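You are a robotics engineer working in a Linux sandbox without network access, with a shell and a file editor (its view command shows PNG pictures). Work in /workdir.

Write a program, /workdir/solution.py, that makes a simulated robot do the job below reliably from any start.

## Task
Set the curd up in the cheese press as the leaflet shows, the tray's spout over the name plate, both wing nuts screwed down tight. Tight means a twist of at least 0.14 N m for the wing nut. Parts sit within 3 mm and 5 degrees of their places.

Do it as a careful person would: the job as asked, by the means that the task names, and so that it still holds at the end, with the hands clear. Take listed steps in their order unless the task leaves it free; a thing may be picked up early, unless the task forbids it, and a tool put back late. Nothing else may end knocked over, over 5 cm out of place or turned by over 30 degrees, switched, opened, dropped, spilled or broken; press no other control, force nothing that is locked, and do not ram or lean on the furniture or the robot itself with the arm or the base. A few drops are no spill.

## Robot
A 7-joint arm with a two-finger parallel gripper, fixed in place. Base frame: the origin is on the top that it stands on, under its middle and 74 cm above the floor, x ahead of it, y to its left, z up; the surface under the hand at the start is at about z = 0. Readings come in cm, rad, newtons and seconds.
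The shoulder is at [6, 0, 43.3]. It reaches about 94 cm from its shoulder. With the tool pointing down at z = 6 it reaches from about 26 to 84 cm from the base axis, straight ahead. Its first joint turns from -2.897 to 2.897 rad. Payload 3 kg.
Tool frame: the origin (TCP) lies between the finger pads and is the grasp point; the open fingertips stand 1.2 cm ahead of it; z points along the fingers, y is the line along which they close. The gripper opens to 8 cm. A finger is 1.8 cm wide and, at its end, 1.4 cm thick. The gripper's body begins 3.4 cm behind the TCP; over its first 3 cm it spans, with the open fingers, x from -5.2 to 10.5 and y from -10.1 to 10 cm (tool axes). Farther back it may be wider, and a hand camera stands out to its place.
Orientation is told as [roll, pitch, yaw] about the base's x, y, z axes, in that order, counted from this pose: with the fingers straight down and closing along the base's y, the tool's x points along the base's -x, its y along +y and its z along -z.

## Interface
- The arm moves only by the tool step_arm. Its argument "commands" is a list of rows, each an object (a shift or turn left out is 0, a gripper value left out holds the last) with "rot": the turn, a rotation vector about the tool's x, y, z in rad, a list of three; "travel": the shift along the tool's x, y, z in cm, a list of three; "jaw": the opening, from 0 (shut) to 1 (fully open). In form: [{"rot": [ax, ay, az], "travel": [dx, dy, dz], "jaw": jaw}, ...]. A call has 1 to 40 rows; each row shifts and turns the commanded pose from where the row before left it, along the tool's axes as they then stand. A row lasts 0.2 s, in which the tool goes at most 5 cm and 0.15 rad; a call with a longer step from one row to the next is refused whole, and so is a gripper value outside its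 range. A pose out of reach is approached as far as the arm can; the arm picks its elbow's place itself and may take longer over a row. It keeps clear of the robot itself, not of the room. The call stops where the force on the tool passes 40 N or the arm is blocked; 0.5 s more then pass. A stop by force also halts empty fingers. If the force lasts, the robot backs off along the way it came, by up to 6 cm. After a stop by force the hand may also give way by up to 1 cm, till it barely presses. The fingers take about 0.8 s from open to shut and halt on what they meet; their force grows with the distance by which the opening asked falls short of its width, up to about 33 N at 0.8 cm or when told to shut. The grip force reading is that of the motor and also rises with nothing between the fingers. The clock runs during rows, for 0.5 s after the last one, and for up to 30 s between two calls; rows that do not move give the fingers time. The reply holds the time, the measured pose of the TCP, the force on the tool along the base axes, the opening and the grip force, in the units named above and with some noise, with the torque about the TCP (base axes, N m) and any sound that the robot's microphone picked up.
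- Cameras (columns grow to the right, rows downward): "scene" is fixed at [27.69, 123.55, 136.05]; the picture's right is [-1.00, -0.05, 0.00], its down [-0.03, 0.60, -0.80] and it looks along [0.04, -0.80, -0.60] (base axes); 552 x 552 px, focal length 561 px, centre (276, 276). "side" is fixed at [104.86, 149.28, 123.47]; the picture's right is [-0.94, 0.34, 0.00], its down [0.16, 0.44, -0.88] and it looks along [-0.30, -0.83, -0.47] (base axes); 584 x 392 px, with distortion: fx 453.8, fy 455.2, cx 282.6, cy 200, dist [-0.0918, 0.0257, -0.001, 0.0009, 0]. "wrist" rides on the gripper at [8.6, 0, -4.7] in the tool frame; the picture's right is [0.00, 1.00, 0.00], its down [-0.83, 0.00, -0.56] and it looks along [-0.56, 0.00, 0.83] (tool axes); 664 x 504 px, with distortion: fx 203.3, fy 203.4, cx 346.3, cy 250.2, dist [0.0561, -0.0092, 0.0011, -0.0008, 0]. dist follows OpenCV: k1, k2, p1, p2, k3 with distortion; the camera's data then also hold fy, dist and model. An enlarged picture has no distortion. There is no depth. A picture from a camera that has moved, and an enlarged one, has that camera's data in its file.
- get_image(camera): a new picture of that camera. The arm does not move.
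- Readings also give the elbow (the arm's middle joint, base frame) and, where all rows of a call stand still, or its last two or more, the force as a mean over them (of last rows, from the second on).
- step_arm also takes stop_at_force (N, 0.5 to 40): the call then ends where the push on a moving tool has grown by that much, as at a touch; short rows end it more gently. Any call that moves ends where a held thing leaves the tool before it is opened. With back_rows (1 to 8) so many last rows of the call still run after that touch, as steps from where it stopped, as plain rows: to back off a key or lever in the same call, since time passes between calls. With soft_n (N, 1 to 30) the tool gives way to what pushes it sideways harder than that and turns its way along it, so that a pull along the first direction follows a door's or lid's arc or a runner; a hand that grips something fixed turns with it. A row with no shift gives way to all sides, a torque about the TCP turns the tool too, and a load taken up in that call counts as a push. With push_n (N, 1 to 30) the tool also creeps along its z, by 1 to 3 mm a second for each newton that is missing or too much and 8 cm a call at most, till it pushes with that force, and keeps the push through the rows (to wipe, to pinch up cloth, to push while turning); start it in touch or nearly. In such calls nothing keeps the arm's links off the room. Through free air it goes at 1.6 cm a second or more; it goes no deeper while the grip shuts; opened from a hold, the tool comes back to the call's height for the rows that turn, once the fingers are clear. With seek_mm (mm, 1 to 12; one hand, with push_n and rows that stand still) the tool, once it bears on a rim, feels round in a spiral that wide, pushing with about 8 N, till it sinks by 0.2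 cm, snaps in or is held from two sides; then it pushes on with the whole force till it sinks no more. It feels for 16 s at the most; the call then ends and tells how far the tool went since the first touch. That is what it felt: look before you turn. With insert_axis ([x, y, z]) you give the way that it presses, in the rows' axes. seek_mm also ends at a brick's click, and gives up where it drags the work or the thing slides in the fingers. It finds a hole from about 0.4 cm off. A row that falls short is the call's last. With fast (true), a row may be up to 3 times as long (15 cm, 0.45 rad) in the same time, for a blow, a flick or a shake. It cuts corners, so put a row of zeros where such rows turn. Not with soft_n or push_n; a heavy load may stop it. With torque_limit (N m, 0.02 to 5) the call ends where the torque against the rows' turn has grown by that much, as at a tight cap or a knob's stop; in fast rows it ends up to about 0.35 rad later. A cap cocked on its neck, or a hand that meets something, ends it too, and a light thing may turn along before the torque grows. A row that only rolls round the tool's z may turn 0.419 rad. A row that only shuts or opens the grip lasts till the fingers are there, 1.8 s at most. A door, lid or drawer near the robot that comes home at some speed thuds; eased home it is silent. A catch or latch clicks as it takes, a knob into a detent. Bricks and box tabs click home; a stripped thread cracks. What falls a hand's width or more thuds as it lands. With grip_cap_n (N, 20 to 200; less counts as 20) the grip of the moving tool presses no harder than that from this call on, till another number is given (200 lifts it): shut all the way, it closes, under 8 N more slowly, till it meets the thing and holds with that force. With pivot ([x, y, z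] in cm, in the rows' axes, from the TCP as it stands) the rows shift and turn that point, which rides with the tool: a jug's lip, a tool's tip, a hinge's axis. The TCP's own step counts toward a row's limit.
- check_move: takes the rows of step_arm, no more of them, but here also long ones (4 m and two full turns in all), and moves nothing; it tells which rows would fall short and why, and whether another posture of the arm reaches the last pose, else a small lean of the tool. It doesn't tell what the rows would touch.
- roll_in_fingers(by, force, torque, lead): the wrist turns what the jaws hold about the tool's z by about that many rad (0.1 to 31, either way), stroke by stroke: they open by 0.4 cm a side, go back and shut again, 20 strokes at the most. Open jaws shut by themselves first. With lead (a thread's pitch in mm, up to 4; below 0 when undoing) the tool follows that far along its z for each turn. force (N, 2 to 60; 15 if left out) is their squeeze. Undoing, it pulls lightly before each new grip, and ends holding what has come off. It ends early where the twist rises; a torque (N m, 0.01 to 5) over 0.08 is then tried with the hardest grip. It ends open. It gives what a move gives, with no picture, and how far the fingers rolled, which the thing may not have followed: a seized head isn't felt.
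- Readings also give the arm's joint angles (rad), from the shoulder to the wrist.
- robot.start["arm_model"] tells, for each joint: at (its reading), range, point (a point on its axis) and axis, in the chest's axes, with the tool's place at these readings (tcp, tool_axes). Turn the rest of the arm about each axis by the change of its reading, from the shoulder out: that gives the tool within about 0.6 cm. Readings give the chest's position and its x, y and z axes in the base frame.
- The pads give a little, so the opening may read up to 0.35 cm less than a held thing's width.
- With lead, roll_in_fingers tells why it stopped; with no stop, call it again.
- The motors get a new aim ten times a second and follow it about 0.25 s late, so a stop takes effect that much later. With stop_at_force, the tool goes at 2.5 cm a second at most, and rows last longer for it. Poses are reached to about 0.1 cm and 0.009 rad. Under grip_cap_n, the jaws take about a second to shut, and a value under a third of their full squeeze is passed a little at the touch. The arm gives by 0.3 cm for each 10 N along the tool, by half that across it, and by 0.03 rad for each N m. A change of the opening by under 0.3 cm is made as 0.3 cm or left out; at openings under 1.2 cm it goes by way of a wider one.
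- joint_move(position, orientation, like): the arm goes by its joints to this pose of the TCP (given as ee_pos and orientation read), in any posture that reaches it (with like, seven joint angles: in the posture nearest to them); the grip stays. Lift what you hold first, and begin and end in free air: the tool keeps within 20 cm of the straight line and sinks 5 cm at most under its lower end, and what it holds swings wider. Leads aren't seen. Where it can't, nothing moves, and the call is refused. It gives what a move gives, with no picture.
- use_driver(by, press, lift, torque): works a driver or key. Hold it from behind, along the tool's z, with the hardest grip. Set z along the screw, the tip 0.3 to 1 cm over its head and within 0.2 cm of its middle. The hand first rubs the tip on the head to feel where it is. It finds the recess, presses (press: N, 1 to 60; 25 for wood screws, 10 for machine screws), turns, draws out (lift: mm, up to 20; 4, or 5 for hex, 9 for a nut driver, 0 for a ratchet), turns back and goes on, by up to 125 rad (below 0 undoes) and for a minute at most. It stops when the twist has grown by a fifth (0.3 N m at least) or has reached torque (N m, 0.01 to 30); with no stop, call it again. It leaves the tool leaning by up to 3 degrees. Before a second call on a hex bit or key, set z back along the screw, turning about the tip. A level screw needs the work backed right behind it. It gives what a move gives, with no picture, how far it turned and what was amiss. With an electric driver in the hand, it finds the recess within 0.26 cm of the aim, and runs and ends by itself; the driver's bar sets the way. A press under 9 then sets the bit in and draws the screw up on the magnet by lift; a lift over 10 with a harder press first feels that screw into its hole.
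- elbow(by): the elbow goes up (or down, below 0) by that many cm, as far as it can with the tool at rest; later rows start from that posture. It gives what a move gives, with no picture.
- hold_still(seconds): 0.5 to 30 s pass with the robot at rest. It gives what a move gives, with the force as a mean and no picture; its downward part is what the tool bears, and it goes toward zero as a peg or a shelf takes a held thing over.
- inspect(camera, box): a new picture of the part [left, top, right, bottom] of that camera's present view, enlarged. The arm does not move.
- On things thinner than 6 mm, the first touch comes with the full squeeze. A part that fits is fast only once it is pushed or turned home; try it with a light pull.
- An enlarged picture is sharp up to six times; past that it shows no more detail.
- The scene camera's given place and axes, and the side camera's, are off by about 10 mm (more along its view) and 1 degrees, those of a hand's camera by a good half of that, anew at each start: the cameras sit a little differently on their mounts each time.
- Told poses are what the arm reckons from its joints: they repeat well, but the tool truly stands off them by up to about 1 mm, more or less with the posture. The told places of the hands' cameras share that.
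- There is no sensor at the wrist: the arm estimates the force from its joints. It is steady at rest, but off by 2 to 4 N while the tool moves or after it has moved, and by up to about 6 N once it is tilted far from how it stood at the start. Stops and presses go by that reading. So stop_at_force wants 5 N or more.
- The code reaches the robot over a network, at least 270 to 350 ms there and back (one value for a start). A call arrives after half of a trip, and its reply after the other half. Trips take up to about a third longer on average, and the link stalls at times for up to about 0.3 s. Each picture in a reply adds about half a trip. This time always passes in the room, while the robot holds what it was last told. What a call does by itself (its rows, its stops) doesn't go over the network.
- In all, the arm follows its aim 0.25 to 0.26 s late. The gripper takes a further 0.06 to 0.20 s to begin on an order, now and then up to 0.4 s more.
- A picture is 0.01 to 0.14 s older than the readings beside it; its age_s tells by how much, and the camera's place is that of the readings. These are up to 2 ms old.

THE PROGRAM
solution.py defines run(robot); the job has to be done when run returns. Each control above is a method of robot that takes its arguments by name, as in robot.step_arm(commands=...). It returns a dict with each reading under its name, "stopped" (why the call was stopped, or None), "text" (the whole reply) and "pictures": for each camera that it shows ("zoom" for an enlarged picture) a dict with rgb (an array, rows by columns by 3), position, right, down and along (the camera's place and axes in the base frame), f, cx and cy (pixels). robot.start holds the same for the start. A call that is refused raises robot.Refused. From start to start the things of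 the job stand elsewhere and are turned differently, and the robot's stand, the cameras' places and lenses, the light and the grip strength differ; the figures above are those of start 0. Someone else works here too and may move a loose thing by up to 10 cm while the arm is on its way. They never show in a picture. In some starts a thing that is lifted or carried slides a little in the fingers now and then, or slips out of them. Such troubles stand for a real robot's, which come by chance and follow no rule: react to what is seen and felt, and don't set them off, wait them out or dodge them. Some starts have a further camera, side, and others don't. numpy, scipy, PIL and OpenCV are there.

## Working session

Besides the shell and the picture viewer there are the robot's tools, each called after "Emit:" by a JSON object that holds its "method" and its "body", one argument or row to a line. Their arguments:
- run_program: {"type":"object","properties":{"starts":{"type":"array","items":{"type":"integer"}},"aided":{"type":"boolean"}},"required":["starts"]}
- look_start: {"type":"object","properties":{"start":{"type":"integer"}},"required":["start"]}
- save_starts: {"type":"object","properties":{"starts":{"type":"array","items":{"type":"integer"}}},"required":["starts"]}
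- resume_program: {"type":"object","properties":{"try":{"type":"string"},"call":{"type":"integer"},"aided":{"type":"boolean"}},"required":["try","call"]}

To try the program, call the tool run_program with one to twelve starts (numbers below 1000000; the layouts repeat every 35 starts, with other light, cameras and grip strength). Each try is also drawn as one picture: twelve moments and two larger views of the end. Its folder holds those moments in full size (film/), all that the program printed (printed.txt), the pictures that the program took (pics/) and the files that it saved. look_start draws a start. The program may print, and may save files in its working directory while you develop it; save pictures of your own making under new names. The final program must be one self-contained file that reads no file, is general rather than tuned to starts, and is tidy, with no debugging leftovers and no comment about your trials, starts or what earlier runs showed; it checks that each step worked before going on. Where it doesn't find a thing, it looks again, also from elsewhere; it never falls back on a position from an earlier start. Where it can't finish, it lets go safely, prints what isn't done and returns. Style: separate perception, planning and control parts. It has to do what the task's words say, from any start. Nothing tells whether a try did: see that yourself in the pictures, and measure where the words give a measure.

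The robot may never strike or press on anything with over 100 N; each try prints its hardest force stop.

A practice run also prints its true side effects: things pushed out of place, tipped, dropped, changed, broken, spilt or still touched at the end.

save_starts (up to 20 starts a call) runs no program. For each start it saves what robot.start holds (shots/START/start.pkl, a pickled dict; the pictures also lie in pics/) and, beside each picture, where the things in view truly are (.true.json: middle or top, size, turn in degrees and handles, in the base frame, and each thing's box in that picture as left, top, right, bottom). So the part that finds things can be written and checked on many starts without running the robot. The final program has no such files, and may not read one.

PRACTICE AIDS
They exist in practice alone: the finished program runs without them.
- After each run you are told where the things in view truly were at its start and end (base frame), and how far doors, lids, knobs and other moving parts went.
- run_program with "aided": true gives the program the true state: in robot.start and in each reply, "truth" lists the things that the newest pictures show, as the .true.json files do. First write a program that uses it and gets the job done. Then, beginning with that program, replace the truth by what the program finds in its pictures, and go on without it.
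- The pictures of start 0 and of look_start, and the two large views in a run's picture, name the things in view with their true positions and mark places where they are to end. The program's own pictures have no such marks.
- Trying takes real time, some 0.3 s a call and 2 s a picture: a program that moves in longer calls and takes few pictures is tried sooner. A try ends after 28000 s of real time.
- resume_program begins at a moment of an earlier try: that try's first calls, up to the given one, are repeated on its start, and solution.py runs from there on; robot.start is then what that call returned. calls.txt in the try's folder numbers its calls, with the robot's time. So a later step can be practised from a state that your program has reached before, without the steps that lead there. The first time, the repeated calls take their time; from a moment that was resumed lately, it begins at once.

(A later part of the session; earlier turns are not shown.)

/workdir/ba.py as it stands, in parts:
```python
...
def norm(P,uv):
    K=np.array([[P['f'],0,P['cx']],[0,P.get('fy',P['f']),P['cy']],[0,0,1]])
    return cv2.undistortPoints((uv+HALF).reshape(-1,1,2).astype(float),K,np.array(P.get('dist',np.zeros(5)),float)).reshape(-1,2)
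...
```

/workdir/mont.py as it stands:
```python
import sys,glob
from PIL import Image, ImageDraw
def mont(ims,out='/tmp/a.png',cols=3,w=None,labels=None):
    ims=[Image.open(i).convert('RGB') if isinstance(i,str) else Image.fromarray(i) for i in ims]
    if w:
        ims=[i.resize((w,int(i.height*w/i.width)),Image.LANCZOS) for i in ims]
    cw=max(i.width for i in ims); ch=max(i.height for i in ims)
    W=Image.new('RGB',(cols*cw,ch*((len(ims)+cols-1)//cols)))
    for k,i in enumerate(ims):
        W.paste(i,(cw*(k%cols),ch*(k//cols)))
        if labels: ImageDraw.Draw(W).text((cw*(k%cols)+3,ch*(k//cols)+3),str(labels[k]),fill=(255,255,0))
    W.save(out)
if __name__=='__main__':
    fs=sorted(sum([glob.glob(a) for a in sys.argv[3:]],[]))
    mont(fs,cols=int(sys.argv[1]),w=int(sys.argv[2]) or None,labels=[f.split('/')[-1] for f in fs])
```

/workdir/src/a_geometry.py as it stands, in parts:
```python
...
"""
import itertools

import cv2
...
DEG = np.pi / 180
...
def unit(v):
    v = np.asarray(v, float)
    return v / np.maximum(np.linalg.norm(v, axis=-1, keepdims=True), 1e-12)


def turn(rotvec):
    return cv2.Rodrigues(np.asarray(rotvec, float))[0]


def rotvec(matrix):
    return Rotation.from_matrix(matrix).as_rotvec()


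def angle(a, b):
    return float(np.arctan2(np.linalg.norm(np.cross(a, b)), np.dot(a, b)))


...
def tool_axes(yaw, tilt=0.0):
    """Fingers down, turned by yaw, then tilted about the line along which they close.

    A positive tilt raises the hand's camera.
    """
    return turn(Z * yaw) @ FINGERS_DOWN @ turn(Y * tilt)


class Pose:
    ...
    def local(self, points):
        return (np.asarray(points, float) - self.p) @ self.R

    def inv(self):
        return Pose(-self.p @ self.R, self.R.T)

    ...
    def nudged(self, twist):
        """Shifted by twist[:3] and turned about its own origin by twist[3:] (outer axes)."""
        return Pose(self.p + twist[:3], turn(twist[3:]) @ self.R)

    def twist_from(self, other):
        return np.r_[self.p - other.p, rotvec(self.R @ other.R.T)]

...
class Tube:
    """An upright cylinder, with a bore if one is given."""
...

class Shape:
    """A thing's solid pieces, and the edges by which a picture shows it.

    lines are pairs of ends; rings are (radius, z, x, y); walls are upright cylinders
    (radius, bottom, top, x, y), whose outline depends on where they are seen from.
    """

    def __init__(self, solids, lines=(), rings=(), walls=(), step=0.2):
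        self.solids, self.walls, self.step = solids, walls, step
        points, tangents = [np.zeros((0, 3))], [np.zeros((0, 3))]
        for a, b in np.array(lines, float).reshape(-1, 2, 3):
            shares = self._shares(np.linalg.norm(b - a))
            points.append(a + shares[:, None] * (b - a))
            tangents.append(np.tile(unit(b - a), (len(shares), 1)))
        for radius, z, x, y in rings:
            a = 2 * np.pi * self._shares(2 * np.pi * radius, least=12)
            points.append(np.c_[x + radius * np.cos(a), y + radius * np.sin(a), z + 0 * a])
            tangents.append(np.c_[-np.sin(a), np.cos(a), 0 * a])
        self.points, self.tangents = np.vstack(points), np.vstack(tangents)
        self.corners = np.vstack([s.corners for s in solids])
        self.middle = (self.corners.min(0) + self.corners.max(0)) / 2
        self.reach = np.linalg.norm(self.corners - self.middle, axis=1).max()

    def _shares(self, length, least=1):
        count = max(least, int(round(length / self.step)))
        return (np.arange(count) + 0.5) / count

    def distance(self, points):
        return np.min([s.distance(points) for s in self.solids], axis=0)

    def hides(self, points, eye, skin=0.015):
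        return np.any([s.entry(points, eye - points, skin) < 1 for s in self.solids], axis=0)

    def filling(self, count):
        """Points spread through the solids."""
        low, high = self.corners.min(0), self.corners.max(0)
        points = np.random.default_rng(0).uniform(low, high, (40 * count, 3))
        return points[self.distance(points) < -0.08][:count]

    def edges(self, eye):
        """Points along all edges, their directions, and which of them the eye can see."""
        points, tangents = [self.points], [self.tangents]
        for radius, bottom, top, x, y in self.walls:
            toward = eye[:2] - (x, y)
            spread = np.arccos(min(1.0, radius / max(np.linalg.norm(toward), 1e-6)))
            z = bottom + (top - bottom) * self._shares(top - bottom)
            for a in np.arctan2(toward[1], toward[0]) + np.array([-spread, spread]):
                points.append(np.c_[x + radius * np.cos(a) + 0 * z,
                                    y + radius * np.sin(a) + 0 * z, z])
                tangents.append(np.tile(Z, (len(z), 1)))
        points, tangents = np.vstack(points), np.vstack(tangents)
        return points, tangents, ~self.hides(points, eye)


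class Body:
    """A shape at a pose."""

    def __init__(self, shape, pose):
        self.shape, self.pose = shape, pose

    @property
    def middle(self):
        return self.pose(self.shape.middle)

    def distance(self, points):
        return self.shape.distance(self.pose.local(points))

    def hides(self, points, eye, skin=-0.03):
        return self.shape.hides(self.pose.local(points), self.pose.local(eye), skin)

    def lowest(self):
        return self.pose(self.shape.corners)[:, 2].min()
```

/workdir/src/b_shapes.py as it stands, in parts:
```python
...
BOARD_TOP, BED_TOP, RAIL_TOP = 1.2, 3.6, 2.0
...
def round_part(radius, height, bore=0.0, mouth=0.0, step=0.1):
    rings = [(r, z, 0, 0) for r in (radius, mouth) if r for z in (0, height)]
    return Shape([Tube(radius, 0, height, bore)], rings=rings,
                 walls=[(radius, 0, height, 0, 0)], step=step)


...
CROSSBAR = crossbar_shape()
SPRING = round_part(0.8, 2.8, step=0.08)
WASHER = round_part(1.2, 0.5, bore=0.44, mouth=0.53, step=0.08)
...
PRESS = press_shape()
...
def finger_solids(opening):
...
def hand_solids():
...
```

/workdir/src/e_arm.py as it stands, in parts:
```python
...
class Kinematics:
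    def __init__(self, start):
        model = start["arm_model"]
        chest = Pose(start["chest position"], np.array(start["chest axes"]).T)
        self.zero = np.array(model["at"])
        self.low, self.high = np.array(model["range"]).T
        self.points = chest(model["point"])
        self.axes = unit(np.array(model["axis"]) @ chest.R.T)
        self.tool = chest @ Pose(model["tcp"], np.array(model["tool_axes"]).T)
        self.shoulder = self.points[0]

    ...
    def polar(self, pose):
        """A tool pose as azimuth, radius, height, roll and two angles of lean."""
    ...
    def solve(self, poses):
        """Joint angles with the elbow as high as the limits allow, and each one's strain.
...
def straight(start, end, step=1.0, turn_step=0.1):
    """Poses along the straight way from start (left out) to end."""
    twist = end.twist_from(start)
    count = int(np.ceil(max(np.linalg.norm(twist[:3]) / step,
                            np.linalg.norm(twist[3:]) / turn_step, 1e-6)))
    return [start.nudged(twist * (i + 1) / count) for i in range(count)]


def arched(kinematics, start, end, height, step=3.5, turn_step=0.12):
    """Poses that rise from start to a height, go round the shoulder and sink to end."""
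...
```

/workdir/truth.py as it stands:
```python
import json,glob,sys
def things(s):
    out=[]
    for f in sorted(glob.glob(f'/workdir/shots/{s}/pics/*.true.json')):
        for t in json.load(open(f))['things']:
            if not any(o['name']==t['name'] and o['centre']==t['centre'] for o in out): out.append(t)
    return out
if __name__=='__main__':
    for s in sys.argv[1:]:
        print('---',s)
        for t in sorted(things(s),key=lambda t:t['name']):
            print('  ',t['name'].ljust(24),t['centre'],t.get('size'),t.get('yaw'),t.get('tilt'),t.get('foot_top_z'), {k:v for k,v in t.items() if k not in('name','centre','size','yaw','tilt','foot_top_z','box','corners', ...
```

View /tmp/a.png

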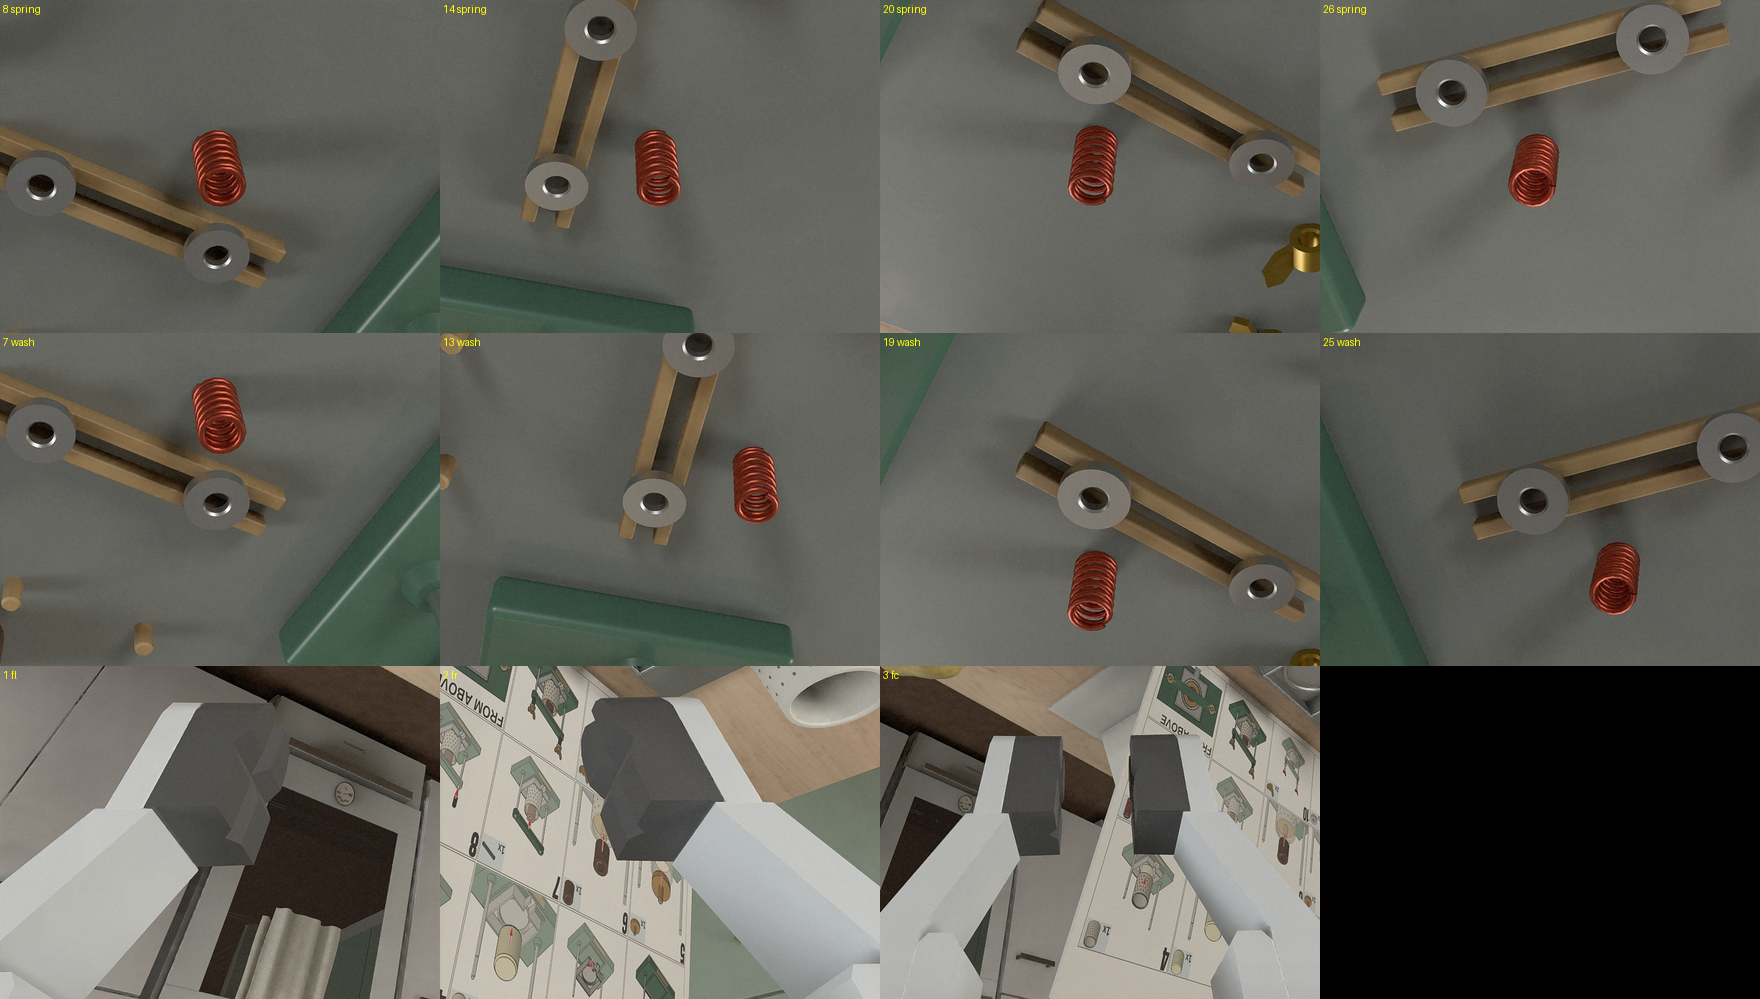

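```bash
cd /workdir; python3 - <<'EOF'
s=open('src/a_geometry.py').read()
a=s.index('class Shape:'); b=s.index('class Body:')
s=s[:a]+'''class Shape:
    """A thing's solid pieces, and the edges by which a picture shows it.

    lines are pairs of ends; rings are (radius, z, x, y); walls are upright cylinders
    (radius, bottom, top, x, y), whose outline depends on where they are seen from.
    A coil has no steady edges, and is known by the outline of its colour alone.
    """

    def __init__(self, solids, lines=(), rings=(), walls=(), step=0.2, coil=False):
        self.solids, self.step, self.coil = solids, step, coil
        points, tangents = [np.zeros((0, 3))], [np.zeros((0, 3))]
        for a, b in np.array(lines, float).reshape(-1, 2, 3):
            shares = self._shares(np.linalg.norm(b - a))
            points.append(a + shares[:, None] * (b - a))
            tangents.append(np.tile(unit(b - a), (len(shares), 1)))
        for radius, z, x, y in rings:
            a = 2 * np.pi * self._shares(2 * np.pi * radius, least=12)
            points.append(np.c_[x + radius * np.cos(a), y + radius * np.sin(a), z + 0 * a])
            tangents.append(np.c_[-np.sin(a), np.cos(a), 0 * a])
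        self.points, self.tangents = np.vstack(points), np.vstack(tangents)
        self.walls = np.array([(x, y, bottom + share * (top - bottom), radius, side)
                               for radius, bottom, top, x, y in walls for side in (-1, 1)
                               for share in self._shares(top - bottom)]).reshape(-1, 5)
        self.corners = np.vstack([s.corners for s in solids])
        self.middle = (self.corners.min(0) + self.corners.max(0)) / 2
        self.reach = np.linalg.norm(self.corners - self.middle, axis=1).max()

    def _shares(self, length, least=1):
        count = max(least, int(round(length / self.step)))
        return (np.arange(count) + 0.5) / count

    def distance(self, points):
        return np.min([s.distance(points) for s in self.solids], axis=0)

    def entry(self, points, rays, skin=0.015):
        return np.min([s.entry(points, rays, skin) for s in self.solids], axis=0)

    @functools.cached_property
    def filling(self):
        """Points spread through the solids."""
        low, high = self.corners.min(0), self.corners.max(0)
        points = np.random.default_rng(0).uniform(low, high, (2000, 3))
        return points[self.distance(points) < -0.08][:40]

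    def edges(self, eyes, every=1):
        """For each eye: points along the edges, their directions, and which of them it sees."""
        walls, count = self.walls[::every], len(eyes)
        toward = eyes[:, None, :2] - walls[:, :2]
        a = np.arctan2(toward[..., 1], toward[..., 0]) + walls[:, 4] * np.arccos(np.minimum(
            walls[:, 3] / np.maximum(np.linalg.norm(toward, axis=-1), 1e-6), 1))
        outline = walls[:, :3] + walls[:, 3:4] * np.stack([np.cos(a), np.sin(a), 0 * a], -1)
        points = np.concatenate([np.tile(self.points[::every], (count, 1, 1)), outline], 1)
        tangents = np.vstack([self.tangents[::every], np.tile(Z, (len(walls), 1))])
        flat, rays = points.reshape(-1, 3), (eyes[:, None] - points).reshape(-1, 3)
        seen = self.entry(flat, rays) > 1
        if self.coil:
            seen &= self.entry(flat, -rays) > 1
        return points, tangents, seen.reshape(count, -1)


'''+s[b:]
s=s.replace('''    def hides(self, points, eye, skin=-0.03):
        return self.shape.hides(self.pose.local(points), self.pose.local(eye), skin)
''','''    def hides(self, points, eye, skin=-0.03):
        points = self.pose.local(points)
        return self.shape.entry(points, self.pose.local(eye) - points, skin) < 1
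''').replace('import itertools\n','import functools\nimport itertools\n')
open('src/a_geometry.py','w').write(s)
s=open('src/b_shapes.py').read()
s=s.replace("SPRING = round_part(0.8, 2.8, step=0.08)","""SPRING = Shape([Tube(0.79, 0.1, 2.7), Tube(0.68, 0, 2.8)], walls=[(0.79, 0.2, 2.6, 0, 0)],
               rings=[(0.79, 0.07, 0, 0), (0.79, 2.73, 0, 0)], step=0.08, coil=True)""")
s+='''

@functools.lru_cache(maxsize=None)
def hand_shape(opening):
    return Shape(finger_solids(opening) + hand_solids()[:2])
'''
open('src/b_shapes.py','w').write(s)
EOF
cat > src/c_view.py <<'EOF'

# ======================================================================================
# Perception: pictures, and shapes fitted to their edges
# ======================================================================================

CAMERA_IN_TOOL = Pose([8.57, 0.0, -4.63], turn(Y * -34.2 * DEG) @ turn(Z * 90 * DEG))


class View:
    """A picture of the hand's camera without distortion, and where that camera stood."""

    def __init__(self, picture, tcp, opening, mount=CAMERA_IN_TOOL):
        self.f = np.array([picture["f"], picture.get("fy", picture["f"])], float)
        self.centre = np.array([picture["cx"], picture["cy"]], float) - 0.5
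        self.rgb = np.ascontiguousarray(picture["rgb"])
        if "dist" in picture:
            lens = np.array([[self.f[0], 0, self.centre[0]], [0, self.f[1], self.centre[1]],
                             [0, 0, 1]])
            self.rgb = cv2.undistort(self.rgb, lens, np.array(picture["dist"], float))
        self.size = np.array(self.rgb.shape[1::-1])
        u, _, vt = np.linalg.svd(np.array([picture[k] for k in ("right", "down", "along")]).T)
        self.tool = Pose(tcp, u @ vt @ CAMERA_IN_TOOL.R.T)
        self.eye = self.tool @ mount
        self.screens = [Body(hand_shape(round(opening, 1)), self.tool)]
        self._layers = {}

    def project(self, points):
        q = self.eye.local(points)
        return self.centre + self.f * q[..., :2] / np.maximum(q[..., 2:], 1e-3)

    def ray(self, pixels):
        q = (np.asarray(pixels, float) - self.centre) / self.f
        return unit(np.concatenate([q, np.ones_like(q[..., :1])], -1) @ self.eye.R.T)

    def on_level(self, pixels, z):
        ray = self.ray(pixels)
        return self.eye.p + ray * ((z - self.eye.p[2]) / np.minimum(ray[..., 2], -1e-3))[..., None]

    def inside(self, pixels, border=3):
        return ((pixels >= border) & (pixels <= self.size - 1 - border)).all(-1)

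    def shows(self, points, screens=()):
        """Which of the points lie in the picture with nothing in front of them."""
        shown = self.inside(self.project(points))
        for screen in [*self.screens, *screens]:
            if shown.any():
                shown[shown] = ~screen.hides(points[shown], self.eye.p)
        return shown

    def pixels_per_cm(self, point):
        return self.f[0] / max(self.eye.local(point)[2], 1.0)

    def logs(self, sigma):
        """The logarithms of red, green and blue, blurred."""
        sigma = round(sigma * 2) / 2
        if sigma not in self._layers:
            blurred = cv2.GaussianBlur(self.rgb.astype(np.float32), (0, 0), sigma)
            self._layers[sigma] = np.log(blurred + 10.0)
        return self._layers[sigma]

    def coil_outline(self, sigma, scale):
        """What is red, with the gaps between the turns of a coil filled in."""
        key = round(sigma * 2) / 2, round(scale / 3) * 3
        if key not in self._layers:
            logs = self.logs(1.0)
            red = 2 * logs[..., 0] - logs[..., 1] - logs[..., 2] > 4 * np.maximum(
                logs[..., 1] - logs[..., 2], 0.13)
            red &= logs[..., 0] - logs[..., 1] > 0.45
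            red = cv2.morphologyEx(red.astype(np.uint8), cv2.MORPH_OPEN, np.ones((2, 2)), anchor=(0, 0)) & red
            radius = 0.7 * max(key[1], 3)
            near = cv2.distanceTransform(1 - red, cv2.DIST_L2, cv2.DIST_MASK_PRECISE) <= radius
            filled = cv2.distanceTransform(near.astype(np.uint8), cv2.DIST_L2,
                                           cv2.DIST_MASK_PRECISE) > radius
            blurred = cv2.GaussianBlur(filled.astype(np.float32), (0, 0), key[0])
            self._layers[key] = 0.4 * np.dstack([blurred] * 3)
        return self._layers[key]

    def strips(self, body, pixels, sigma):
        """The picture at some pixels, with colour boosted against light and shade."""
        if body.shape.coil:
            return sample(self.coil_outline(sigma, self.pixels_per_cm(body.middle)), pixels)
        logs = sample(self.logs(sigma), pixels)
        return 1.6 * logs - logs.mean(-1, keepdims=True)


def sample(image, pixels):
    pixels = np.asarray(pixels, np.float32)
    return cv2.remap(image, pixels[..., 0], pixels[..., 1], cv2.INTER_LINEAR,
                     borderMode=cv2.BORDER_REPLICATE)


def nearest_edges(view, body, pixels, normals, span):
    """Seeks an edge within span pixels along each normal: (offset, trust from 0 to 1)."""
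    pitch = max(0.7, span / 8)
    sigma, aside = max(1.0, 0.8 * pitch), max(2.0, 1.3 * pitch)
    count = int(np.ceil(span / pitch)) + 2
    offsets = pitch * np.arange(-count, count + 1)
    across = pixels[:, None] + offsets[None, :, None] * normals[:, None]
    along = (normals[:, ::-1] * (-1, 1))[:, None] * aside
    strips = [view.strips(body, across + k * along, sigma) for k in (-1, 0, 1)]
    profile = sum(strips) / 3
    slope = np.linalg.norm(profile[:, 2:] - profile[:, :-2], axis=-1) * sigma / pitch
    skew = np.linalg.norm(strips[2] - strips[0], axis=-1)[:, 2:-2] * sigma / aside
    left, mid, right = slope[:, :-2], slope[:, 1:-1], slope[:, 2:]
    offsets = offsets[2:-2]
    trust = mid ** 2 / (mid ** 2 + 0.035 ** 2) / (1 + (skew / (0.45 * mid + 1e-6)) ** 4)
    trust *= (mid >= left) & (mid > right)
    best = (trust * mid ** 0.3 * np.exp(-0.5 * (offsets / (0.7 * span)) ** 2)).argmax(1)
    pick = np.arange(len(pixels)), best
    bend = np.minimum(left[pick] - 2 * mid[pick] + right[pick], -1e-9)
    fine = np.clip(0.5 * (left[pick] - right[pick]) / bend, -0.5, 0.5)
    return offsets[best] + pitch * fine, trust[pick]


class Match:
    """A body's edge points, paired with the edges found within span (cm) of them in a view."""

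    def __init__(self, view, body, span, screens=()):
        (points,), tangents, (seen,) = body.shape.edges(body.pose.local([view.eye.p]))
        points, tangents = points[seen], tangents[seen]
        pixels = view.project(body.pose(points))
        ahead = view.project(body.pose(points + 0.01 * tangents)) - pixels
        self.view, self.scale = view, view.pixels_per_cm(body.middle)
        seen = view.shows(body.pose(points), screens)
        self.share = seen.mean() if len(seen) else 0.0
        seen &= np.linalg.norm(ahead, axis=1) > 0.002 * self.scale
        self.points, self.normals = points[seen], unit(ahead[seen])[:, ::-1] * (-1, 1)
        self.span = max(2.0, span * self.scale)
        self.offset = self.trust = np.zeros(0)
        if seen.any():
            self.offset, self.trust = nearest_edges(view, body, pixels[seen], self.normals,
                                                    self.span)
        self.targets = pixels[seen] + self.offset[:, None] * self.normals

    def equations(self, pose, middle):
        """Normal equations for the twist about middle that brings the points to their edges."""
        view, world = self.view, pose(self.points)
        q = view.eye.local(world)
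        miss = ((view.project(world) - self.targets) * self.normals).sum(1)
        g = self.normals * view.f / q[:, 2:]
        g = np.c_[g, -(g * q[:, :2]).sum(1) / q[:, 2]] @ view.eye.R.T
        J = np.c_[g, np.cross(world - middle, g)]
        spread = max(0.6, self.span / 3)
        weight = self.trust / (1 + (miss / spread) ** 2) ** 2 / spread ** 2 * min(1, 40 / len(q))
        return J.T @ (weight[:, None] * J), J.T @ (weight * miss)


def slack(across, up, tilt, yaw):
    """How far a fit may be expected to move a body: cm, cm, degrees, degrees."""
    return np.array([across, across, up, tilt * DEG, tilt * DEG, yaw * DEG])


def fit(body, views, spans, leeway, screens=()):
    """The body moved, within leeway, till its edges lie on those that the views show."""
    pivot = Pose(body.shape.middle)
    anchor = pose = body.pose @ pivot
    for span in spans:
        matches = [Match(v, Body(body.shape, pose @ pivot.inv()), span, screens) for v in views]
        for _ in range(4):
            H, b = np.diag(leeway ** -2.0), pose.twist_from(anchor) / leeway ** 2
            for match in matches:
                if len(match.points) > 3:
                    h, g = match.equations(pose @ pivot.inv(), pose.p)
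                    H, b = H + h, b + g
            pose = pose.nudged(-np.linalg.solve(H, b))
    return Body(body.shape, pose @ pivot.inv())


def support(body, views, screens=()):
    """The share of the body's visible edges that the views bear out."""
    found, total = 0.0, 0.25 * len(body.shape.points)
    counted = 0
    for view in views:
        match = Match(view, body, 0.08, screens)
        found += (match.trust * np.exp(-0.5 * (match.offset / (0.5 * match.span)) ** 2)).sum()
        counted += len(match.trust)
    return found / max(counted, 0.4 * total, 10)


def narrowing(span):
    """Spans for a fit that begins with edges up to span away."""
    return [s for s in span * 0.55 ** np.arange(8) if s > 0.06] + [0.05, 0.05]
EOF
cat > src/d_search.py <<'EOF'

SLIDE, DIRECTIONS = 12, 8


def grain(shape):
    """The step, in cm, by which a shape's outline is slid over a picture."""
    return float(np.clip(0.07 * shape.reach, 0.12, 0.5))


def edge_maps(patch):
    """How clearly each cell of a patch shows an edge across each of several directions."""
    gx, gy = (cv2.Sobel(patch, -1, 1 - k, k) / 4 for k in (0, 1))
    across = [np.linalg.norm(gx * np.cos(a) + gy * np.sin(a), axis=-1)
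              for a in np.arange(DIRECTIONS) * np.pi / DIRECTIONS]
    maps = []
    for k, strength in enumerate(across):
        pure = np.maximum(strength - 1.3 * across[(k + DIRECTIONS // 2) % DIRECTIONS], 0)
        maps.append(cv2.GaussianBlur(pure / (pure + 0.08), (0, 0), 0.6))
    return np.array(maps)


def slide_outline(view, shape, rotations, middle, tint=None, count=4):
    """Slides a shape in each rotation over the picture round middle.

    Gives the best few as (rotation, pixel of the shape's middle). tint tells for each pixel
    how like the thing's colour it is.
    """
    step = grain(shape) * view.pixels_per_cm(middle)
    half = int(2 * shape.reach / grain(shape)) + SLIDE
    size, centre = 2 * half + 1, view.project(middle)
    grid = centre + step * (np.dstack(np.meshgrid(np.arange(size), np.arange(size))) - half)
    body = Body(shape, Pose(middle - shape.middle))
    maps = edge_maps(view.strips(body, grid, max(1.0, 0.55 * step))) * view.inside(grid)
    slides = np.array(list(itertools.product(range(-SLIDE, SLIDE + 1), repeat=2)))

    def cells(points):
        pixels = view.project((points - shape.middle) @ rotations.transpose(0, 2, 1) + middle)
        index = np.clip(np.round((pixels - centre) / step), SLIDE - half, half - SLIDE) + half
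        return pixels, (index @ (1, size)).astype(np.int32)

    every = max(1, (len(shape.points) + len(shape.walls)) // 130)
    points, tangents, seen = shape.edges((view.eye.p - middle) @ rotations + shape.middle, every)
    pixels, index = cells(points)
    ahead = cells(points + 0.01 * tangents)[0] - pixels
    direction = np.round(np.arctan2(ahead[..., 0], -ahead[..., 1]) / np.pi * DIRECTIONS)
    index += (direction % DIRECTIONS).astype(np.int32) * size ** 2
    shifts = (slides @ (1, size)).astype(np.int32)
    scores = np.array([maps.take(i[s, None] + shifts).mean(0) for i, s in zip(index, seen)])
    if tint is not None:
        patch = sample(tint, grid)
        scores *= [0.3 + patch.take(i[:, None] + shifts).mean(0) for i in cells(shape.filling)[1]]
    best = scores.argmax(1)
    return [(rotations[k], centre + step * slides[best[k]])
            for k in np.argsort(-scores.max(1))[:count]]


def yaws(count, whole=2 * np.pi):
    return np.array([turn(Z * whole * k / count) for k in range(count)])


def peaks(image, radius, least):
    """The pixels that top an image within radius, highest first."""
    size = 2 * int(radius) + 1
    rows, columns = np.nonzero((image > least) & (image >= cv2.dilate(image, np.ones((size, size)))))
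    order = np.argsort(-image[rows, columns])
    return np.c_[columns, rows][order].astype(float)


def press_candidates(view):
    """Places where something green and large enough for the bed may lie on the table."""
    logs = view.logs(1.5)
    green = np.minimum(logs[..., 1] - logs[..., 0], logs[..., 1] - logs[..., 2] + 0.05) > 0.1
    cell, half = 1.0, 110
    grid = np.dstack(np.meshgrid(*[cell * np.arange(-half, half + 1)] * 2, [BED_TOP]))
    top = sample(green.astype(np.float32), view.project(grid))
    top *= view.shows(grid.reshape(-1, 3)).reshape(top.shape)
    score = cv2.GaussianBlur(top, (0, 0), 4.5) - cv2.GaussianBlur(top, (0, 0), 13)
    places = [grid[int(r), int(c)] for c, r in peaks(score, 8, 0.2)]
    return [p for p in places if np.linalg.norm(p[:2]) < 90]


def press_at(view, place):
    """The press fitted near a place, and how well the picture bears it out."""
    found = []
    middle = np.r_[place[:2], PRESS.middle[2]]
    for rotation, pixel in slide_outline(view, PRESS, yaws(45, np.pi), middle, count=2):
        pose = Pose(np.r_[view.on_level(pixel, middle[2])[:2], 0], rotation)
        body = fit(Body(PRESS, pose), [view], narrowing(1.0), slack(2, 0.6, 1, 5))
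        found.append((support(body, [view]), body))
    return max(found, key=lambda f: f[0])
EOF
cat > dv.py <<'EOF'
import sys,pickle,glob,time,json
for f in sorted(glob.glob('/workdir/src/[a-f]_*.py')): exec(compile(open(f).read(),f,'exec'))
from mont import mont
from PIL import Image
np.set_printoptions(precision=2,suppress=True,linewidth=180)
def overlay(view,bodies,crop=True,others=(),pad=20,size=480):
    im=np.ascontiguousarray((255*np.clip(view.rgb/255.,0,1)**.7).astype(np.uint8)); U=[np.zeros((0,2))]
    for b in bodies:
        (P,),T,(vis,)=b.shape.edges(b.pose.local([view.eye.p])); W=b.pose(P[vis])
        U.append(view.project(W[view.shows(W,others)]))
    U=np.vstack(U); lo=np.zeros(2);hi=np.array(im.shape[1::-1],float)
    if crop and len(U):
        c=(U.min(0)+U.max(0))/2; h=(U.max(0)-U.min(0)).max()/2+pad; lo=c-h; hi=c+h
    s=size/(hi-lo)[0]
    M=np.array([[s,0,-lo[0]*s],[0,s,-lo[1]*s]]); im=cv2.warpAffine(im,M,(size,int((hi-lo)[1]*s+.5)),flags=cv2.INTER_CUBIC)
    for u in (U-lo)*s: cv2.circle(im,(int(u[0]*16),int(u[1]*16)),11,(255,0,255),-1,cv2.LINE_AA,4)
    return im
def loadpic(f):
    p=json.load(open(f[:-4]+'.json')); p['rgb']=np.array(Image.open(f).convert('RGB')); return p
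def picview(f,opening=8):
    p=loadpic(f); v=View(p,np.zeros(3),opening); return View(p,np.array(p['position'])-v.eye.p,opening)
def yawof(R): return np.degrees(np.arctan2(R[1,0],R[0,0]))
EOF
cat > t1.py <<'EOF'
from dv import *
from truth import things
fs=sorted(glob.glob('runs/008_*/pics/002_wrist.png'))+[f'shots/{s}/pics/000_wrist.png' for s in range(35)]
for f in fs:
    s=int(f.split('/')[1].split('start')[-1]); v=picview(f); t0=time.time()
    r=[press_at(v,p) for p in press_candidates(v)]
    tr=[t for t in things(s) if t['name']=='cheese press bed']
    print(s,tr and (tr[0]['centre'][:2],tr[0]['yaw']),[(round(a,2),b.pose.p.round(1).tolist(),round(yawof(b.pose.R))) for a,b in sorted(r,key=lambda x:-x[0])],round(time.time()-t0,1))
EOF
python3 t1.py 2>&1 | sed 's/np.float64//g'
```

```text
0 ([49.9, 1.8], -135.0) [((0.62), [49.4, 2.1, 0.5], 44), ((0.21), [32.2, -44.3, 0.0], 128)] 0.3
14 ([34.0, 16.5], -90.0) [((0.67), [33.6, 17.3, -0.2], 90)] 0.1
17 ([56.9, 15.9], -135.0) [((0.59), [56.3, 15.8, -0.2], 44), ((0.18), [45.6, -37.5, -0.0], 47)] 0.3
3 ([24.0, 46.5], -90.0) [((0.54), [24.8, 47.4, -0.2], 90)] 0.1
0 ([49.9, 1.8], -135.0) [((0.72), [49.2, 2.0, 0.3], 45)] 0.1
1 [] [((0.58), [53.0, 12.1, 0.0], 45)] 0.1
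2 ([49.9, 1.8], -135.0) [((0.59), [49.6, 1.1, -0.0], 45)] 0.1
3 ([24.0, 46.5], -90.0) [((0.57), [24.0, 46.2, 0.3], 91), ((0.26), [43.9, 2.7, 0.1], 85)] 0.3
4 ([53.4, 12.4], -135.0) [((0.63), [53.0, 12.0, 0.4], 45), ((0.14), [37.4, -33.5, -0.0], 132)] 0.2
5 ([24.0, 46.5], -90.0) [((0.64), [23.8, 46.4, -0.3], 90), ((0.18), [52.8, 0.0, 0.1], 89)] 0.3
6 ([34.0, 41.5], -90.0) [((0.6), [34.1, 41.4, 0.2], 90), ((0.26), [51.2, -6.3, -0.1], 86)] 0.2
7 ([56.9, 8.8], -135.0) [((0.61), [56.3, 9.7, 0.2], 45)] 0.1
8 ([34.0, 36.5], -90.0) [((0.61), [33.9, 36.4, 0.1], 89), ((0.24), [52.9, -8.4, -0.0], 99)] 0.3
9 ([53.4, 5.3], -135.0) [((0.58), [53.5, 5.3, -0.8], 44)] 0.1
10 [] [((0.53), [34.3, 35.7, -0.3], 89), ((0.25), [64.7, -28.2, -0.1], 132)] 0.3
11 ([29.0, 41.5], -90.0) [((0.27), [29.5, 42.6, -0.0], 83), ((0.25), [59.0, -10.8, -0.0], 93), ((0.23), [69.2, -26.1, -0.0], 118)] 0.4
12 ([49.9, 1.8], -135.0) [((0.57), [49.5, 2.4, -0.2], 45), ((0.31), [69.0, -9.9, -0.1], 133)] 0.3
13 ([49.8, 8.8], -135.0) [((0.56), [49.5, 9.1, -0.3], 45)] 0.1
14 ([34.0, 16.5], -90.0) [((0.67), [34.2, 17.4, -0.2], 90)] 0.1
15 ([34.0, 36.5], -90.0) [((0.67), [33.5, 36.2, 0.7], 90), ((0.21), [65.0, -11.9, -0.1], 3)] 0.3
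16 ([34.0, 46.5], -90.0) [((0.52), [34.5, 46.9, 0.1], 90), ((0.21), [52.9, -0.0, 0.0], 97)] 0.2
17 ([56.9, 15.9], -135.0) [((0.64), [57.1, 15.9, -0.5], 46), ((0.22), [50.6, -32.1, 0.1], 48)] 0.2
18 ([49.8, 8.8], -135.0) [((0.73), [49.2, 8.8, 0.4], 45)] 0.1
19 ([34.0, 41.5], -90.0) [((0.54), [34.5, 41.6, -0.5], 88), ((0.25), [63.7, -3.7, 0.1], 0)] 0.2
20 ([34.0, 16.5], -90.0) [((0.2), [64.6, -36.7, 0.0], -1)] 0.1
21 ([29.0, 41.5], -90.0) [((0.25), [84.2, -53.3, -0.2], 121), ((0.18), [59.0, -4.2, 0.1], 89), ((0.15), [34.4, 43.2, -0.1], 93)] 0.4
22 [] [((0.53), [33.5, 46.5, -0.4], 90), ((0.11), [47.2, -1.9, -0.0], 132)] 0.2
23 ([34.0, 41.5], -90.0) [((0.18), [63.9, -6.7, 0.0], 88), ((0.17), [38.0, 45.0, 0.0], 89)] 0.3
24 ([34.0, 31.5], -90.0) [((0.23), [63.8, -14.6, -0.2], 91), ((0.19), [39.8, 25.9, 0.0], 83)] 0.3
25 ([46.3, -1.8], -135.0) [((0.64), [46.6, -2.4, 0.1], 45), ((0.21), [34.5, -55.7, 0.1], 48)] 0.3
26 ([53.4, 5.3], -135.0) [((0.57), [53.5, 5.8, -0.5], 45), ((0.19), [44.0, -38.3, -0.2], 138)] 0.3
27 [] [((0.26), [36.2, 40.9, -0.1], 90), ((0.23), [85.6, -53.8, 0.0], 121), ((0.18), [59.2, -4.5, -0.1], 94)] 0.4
28 ([34.0, 36.5], -90.0) [((0.62), [34.2, 36.9, -0.0], 91), ((0.23), [64.1, -9.8, -0.0], 91)] 0.3
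29 ([29.0, 41.5], -90.0) [((0.57), [29.6, 42.0, -0.7], 90), ((0.17), [43.1, -5.9, 0.0], 131)] 0.2
30 ([34.0, 36.5], -90.0) [((0.61), [35.1, 36.6, -0.0], 90), ((0.31), [66.3, -15.6, 0.0], 0)] 0.2
31 ([34.0, 41.5], -90.0) [((0.49), [33.3, 41.7, -0.1], 92), ((0.28), [68.2, -19.9, 0.2], 26)] 0.2
32 ([29.0, 41.5], -90.0) [((0.61), [28.9, 41.4, 0.3], 89), ((0.28), [64.2, -21.2, -0.1], 110)] 0.3
33 ([56.9, 8.8], -135.0) [((0.59), [58.2, 8.4, -0.2], 45), ((0.29), [47.3, -44.2, -0.1], 139)] 0.3
34 ([49.8, 15.9], -135.0) [((0.6), [49.2, 15.8, 0.6], 45), ((0.13), [40.0, -29.2, -0.1], 141)] 0.3
```

```bash
cd /workdir; cat > xl3.py <<'EOF'
import sys,pickle,glob,time
for f in sorted(glob.glob('/workdir/src/[a-e]_*.py')): exec(compile(open(f).read(),f,'exec'))
class XX:
    def __init__(s,robot):
        s.r=robot; s.log=[]; s.upd(robot.start); s.k=Kinematics(robot.start); s.P=robot.start['pictures']['wrist']
    def upd(s,r):
        s.last=r; s.T=Pose(r['ee_pos'],Rotation.from_euler('xyz',r['orientation']).as_matrix()@FINGERS_DOWN); return r
    def follow(s,poses,still=0,**k):
        rows=[]; a=s.T
        for p in poses:
            for b in straight(a,p,4.8,.145):
                rows.append(dict(rot=rotvec(a.R.T@b.R).tolist(),travel=a.local(b.p).tolist())); a=b
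        rows+=[{}]*still
        for i in range(0,len(rows),40):
            r=s.upd(s.r.step_arm(commands=rows[i:i+40],**k))
            if r['stopped']: break
        if np.linalg.norm(s.T.p-a.p)>.5: print('short',a.p,s.T.p)
        return r
    def arch(s,T,h=30,**k): return s.follow(arched(s.k,s.T,T,h),**k)
    def jaw(s,w): return s.upd(s.r.step_arm(commands=[dict(jaw=w/8.)]+[{}]*2))
    def keep(s,r,name,tag):
        pic=r['pictures'][name]; s.log.append(dict(tag=tag,pic=pic,p=s.T.p,R=s.T.R,width=s.last['width'],q=s.last['joint angles'],reply={k:v for k,v in r.items() if k!='pictures'})); return View(pic,s.T.p,s.last['width'])
    def img(s,tag): return s.keep(s.r.get_image(camera='wrist'),'wrist',tag)
    def zoom(s,tag,pts,lim=6):
        P=s.P; size=np.array([664,504.]); q=(s.T@CAMERA_IN_TOOL).local(np.array(pts,float)); u=np.array([P['cx'],P['cy']])+P['f']*q[:,:2]/q[:,2:]
        lo,hi=np.clip(u.min(0),0,size),np.clip(u.max(0),0,size); z=np.clip(min(size/np.maximum(hi-lo,1)),1,lim); wh=size/z
        l=np.clip((lo+hi-wh)/2,0,size-wh)
        return s.keep(s.r.inspect(camera='wrist',box=[*map(float,l),*map(float,l+wh)]),'zoom',tag)
    def save(s,name='log.pkl'): pickle.dump(s.log,open(name,'wb'))
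def viewposes(k,target,dist,now,betas=(12,22),tilts=(0,12,24),yaws=range(-60,151,30),w=3.0):
    az=np.arctan2(*(np.array(target[:2])-k.shoulder[:2])[::-1]); P=[];C=[]
    for y,t,b in itertools.product(yaws,tilts,betas):
        R=tool_axes(az+y*DEG,t*DEG); d=R@turn(Y*-b*DEG)@Z
        T=Pose(target-dist*d-R@CAMERA_IN_TOOL.p,R); P.append(T)
        C.append(w*angle(d,-Z)**2+0.15*np.linalg.norm(T.twist_from(now)[3:]))
    q,st=k.solve(P); C=np.array(C)+st; i=np.argmin(C)
    return P[i],C[i]
EOF
cat > solution.py <<'EOF'
import sys; sys.path.insert(0,'/workdir')
from xl3 import *
def run(robot):
    t0=time.time(); x=XX(robot); k=x.k
    az=k.polar(x.T)[0]; R=tool_axes(az,15*DEG)
    T=Pose(np.r_[k.shoulder[:2]+43*np.array([np.cos(az),np.sin(az)]),48],R)
    x.arch(T,40,still=1); v=x.img('over')
    sc,b=max([press_at(v,p) for p in press_candidates(v)],key=lambda f:f[0]); B=b.pose
    if B.local([0,0,0])[1]>0: B=B@Pose(R=turn(Z*np.pi))
    x.zoom('bed0',B(PRESS.corners*[1.3,1.6,1]))
    for sgn in (-1,1): x.zoom('fo',[x.T([0.3,sgn*4.9,0.1])])
    x.jaw(1.6); x.zoom('fc',[x.T([0.3,0,0.1])]); x.jaw(8)
    for c in [(-27,-14),(-27,9),(-1,9),(25,9),(25,-14),(-1,-14)]:
        T,cost=viewposes(k,B([*c,1]),38,x.T); x.arch(T,30,still=1)
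        x.zoom('tile',B([(c[0]+a*17,c[1]+b*15,1) for a in SIDES for b in SIDES]))
    for ys in [(-60,),(30,),(120,)]:
        T,cost=viewposes(k,B([0,0,4]),28,x.T,yaws=ys,betas=(12,22,32),tilts=(0,10),w=.1)
        if np.isfinite(cost) and T.p[2]>22:
            x.arch(T,29,still=1); x.zoom('bed',B(PRESS.corners))
    x.save(); print('wall',round(t0),round(time.time()-t0),round(sc,2))
EOF
```

```text
(no output)
```

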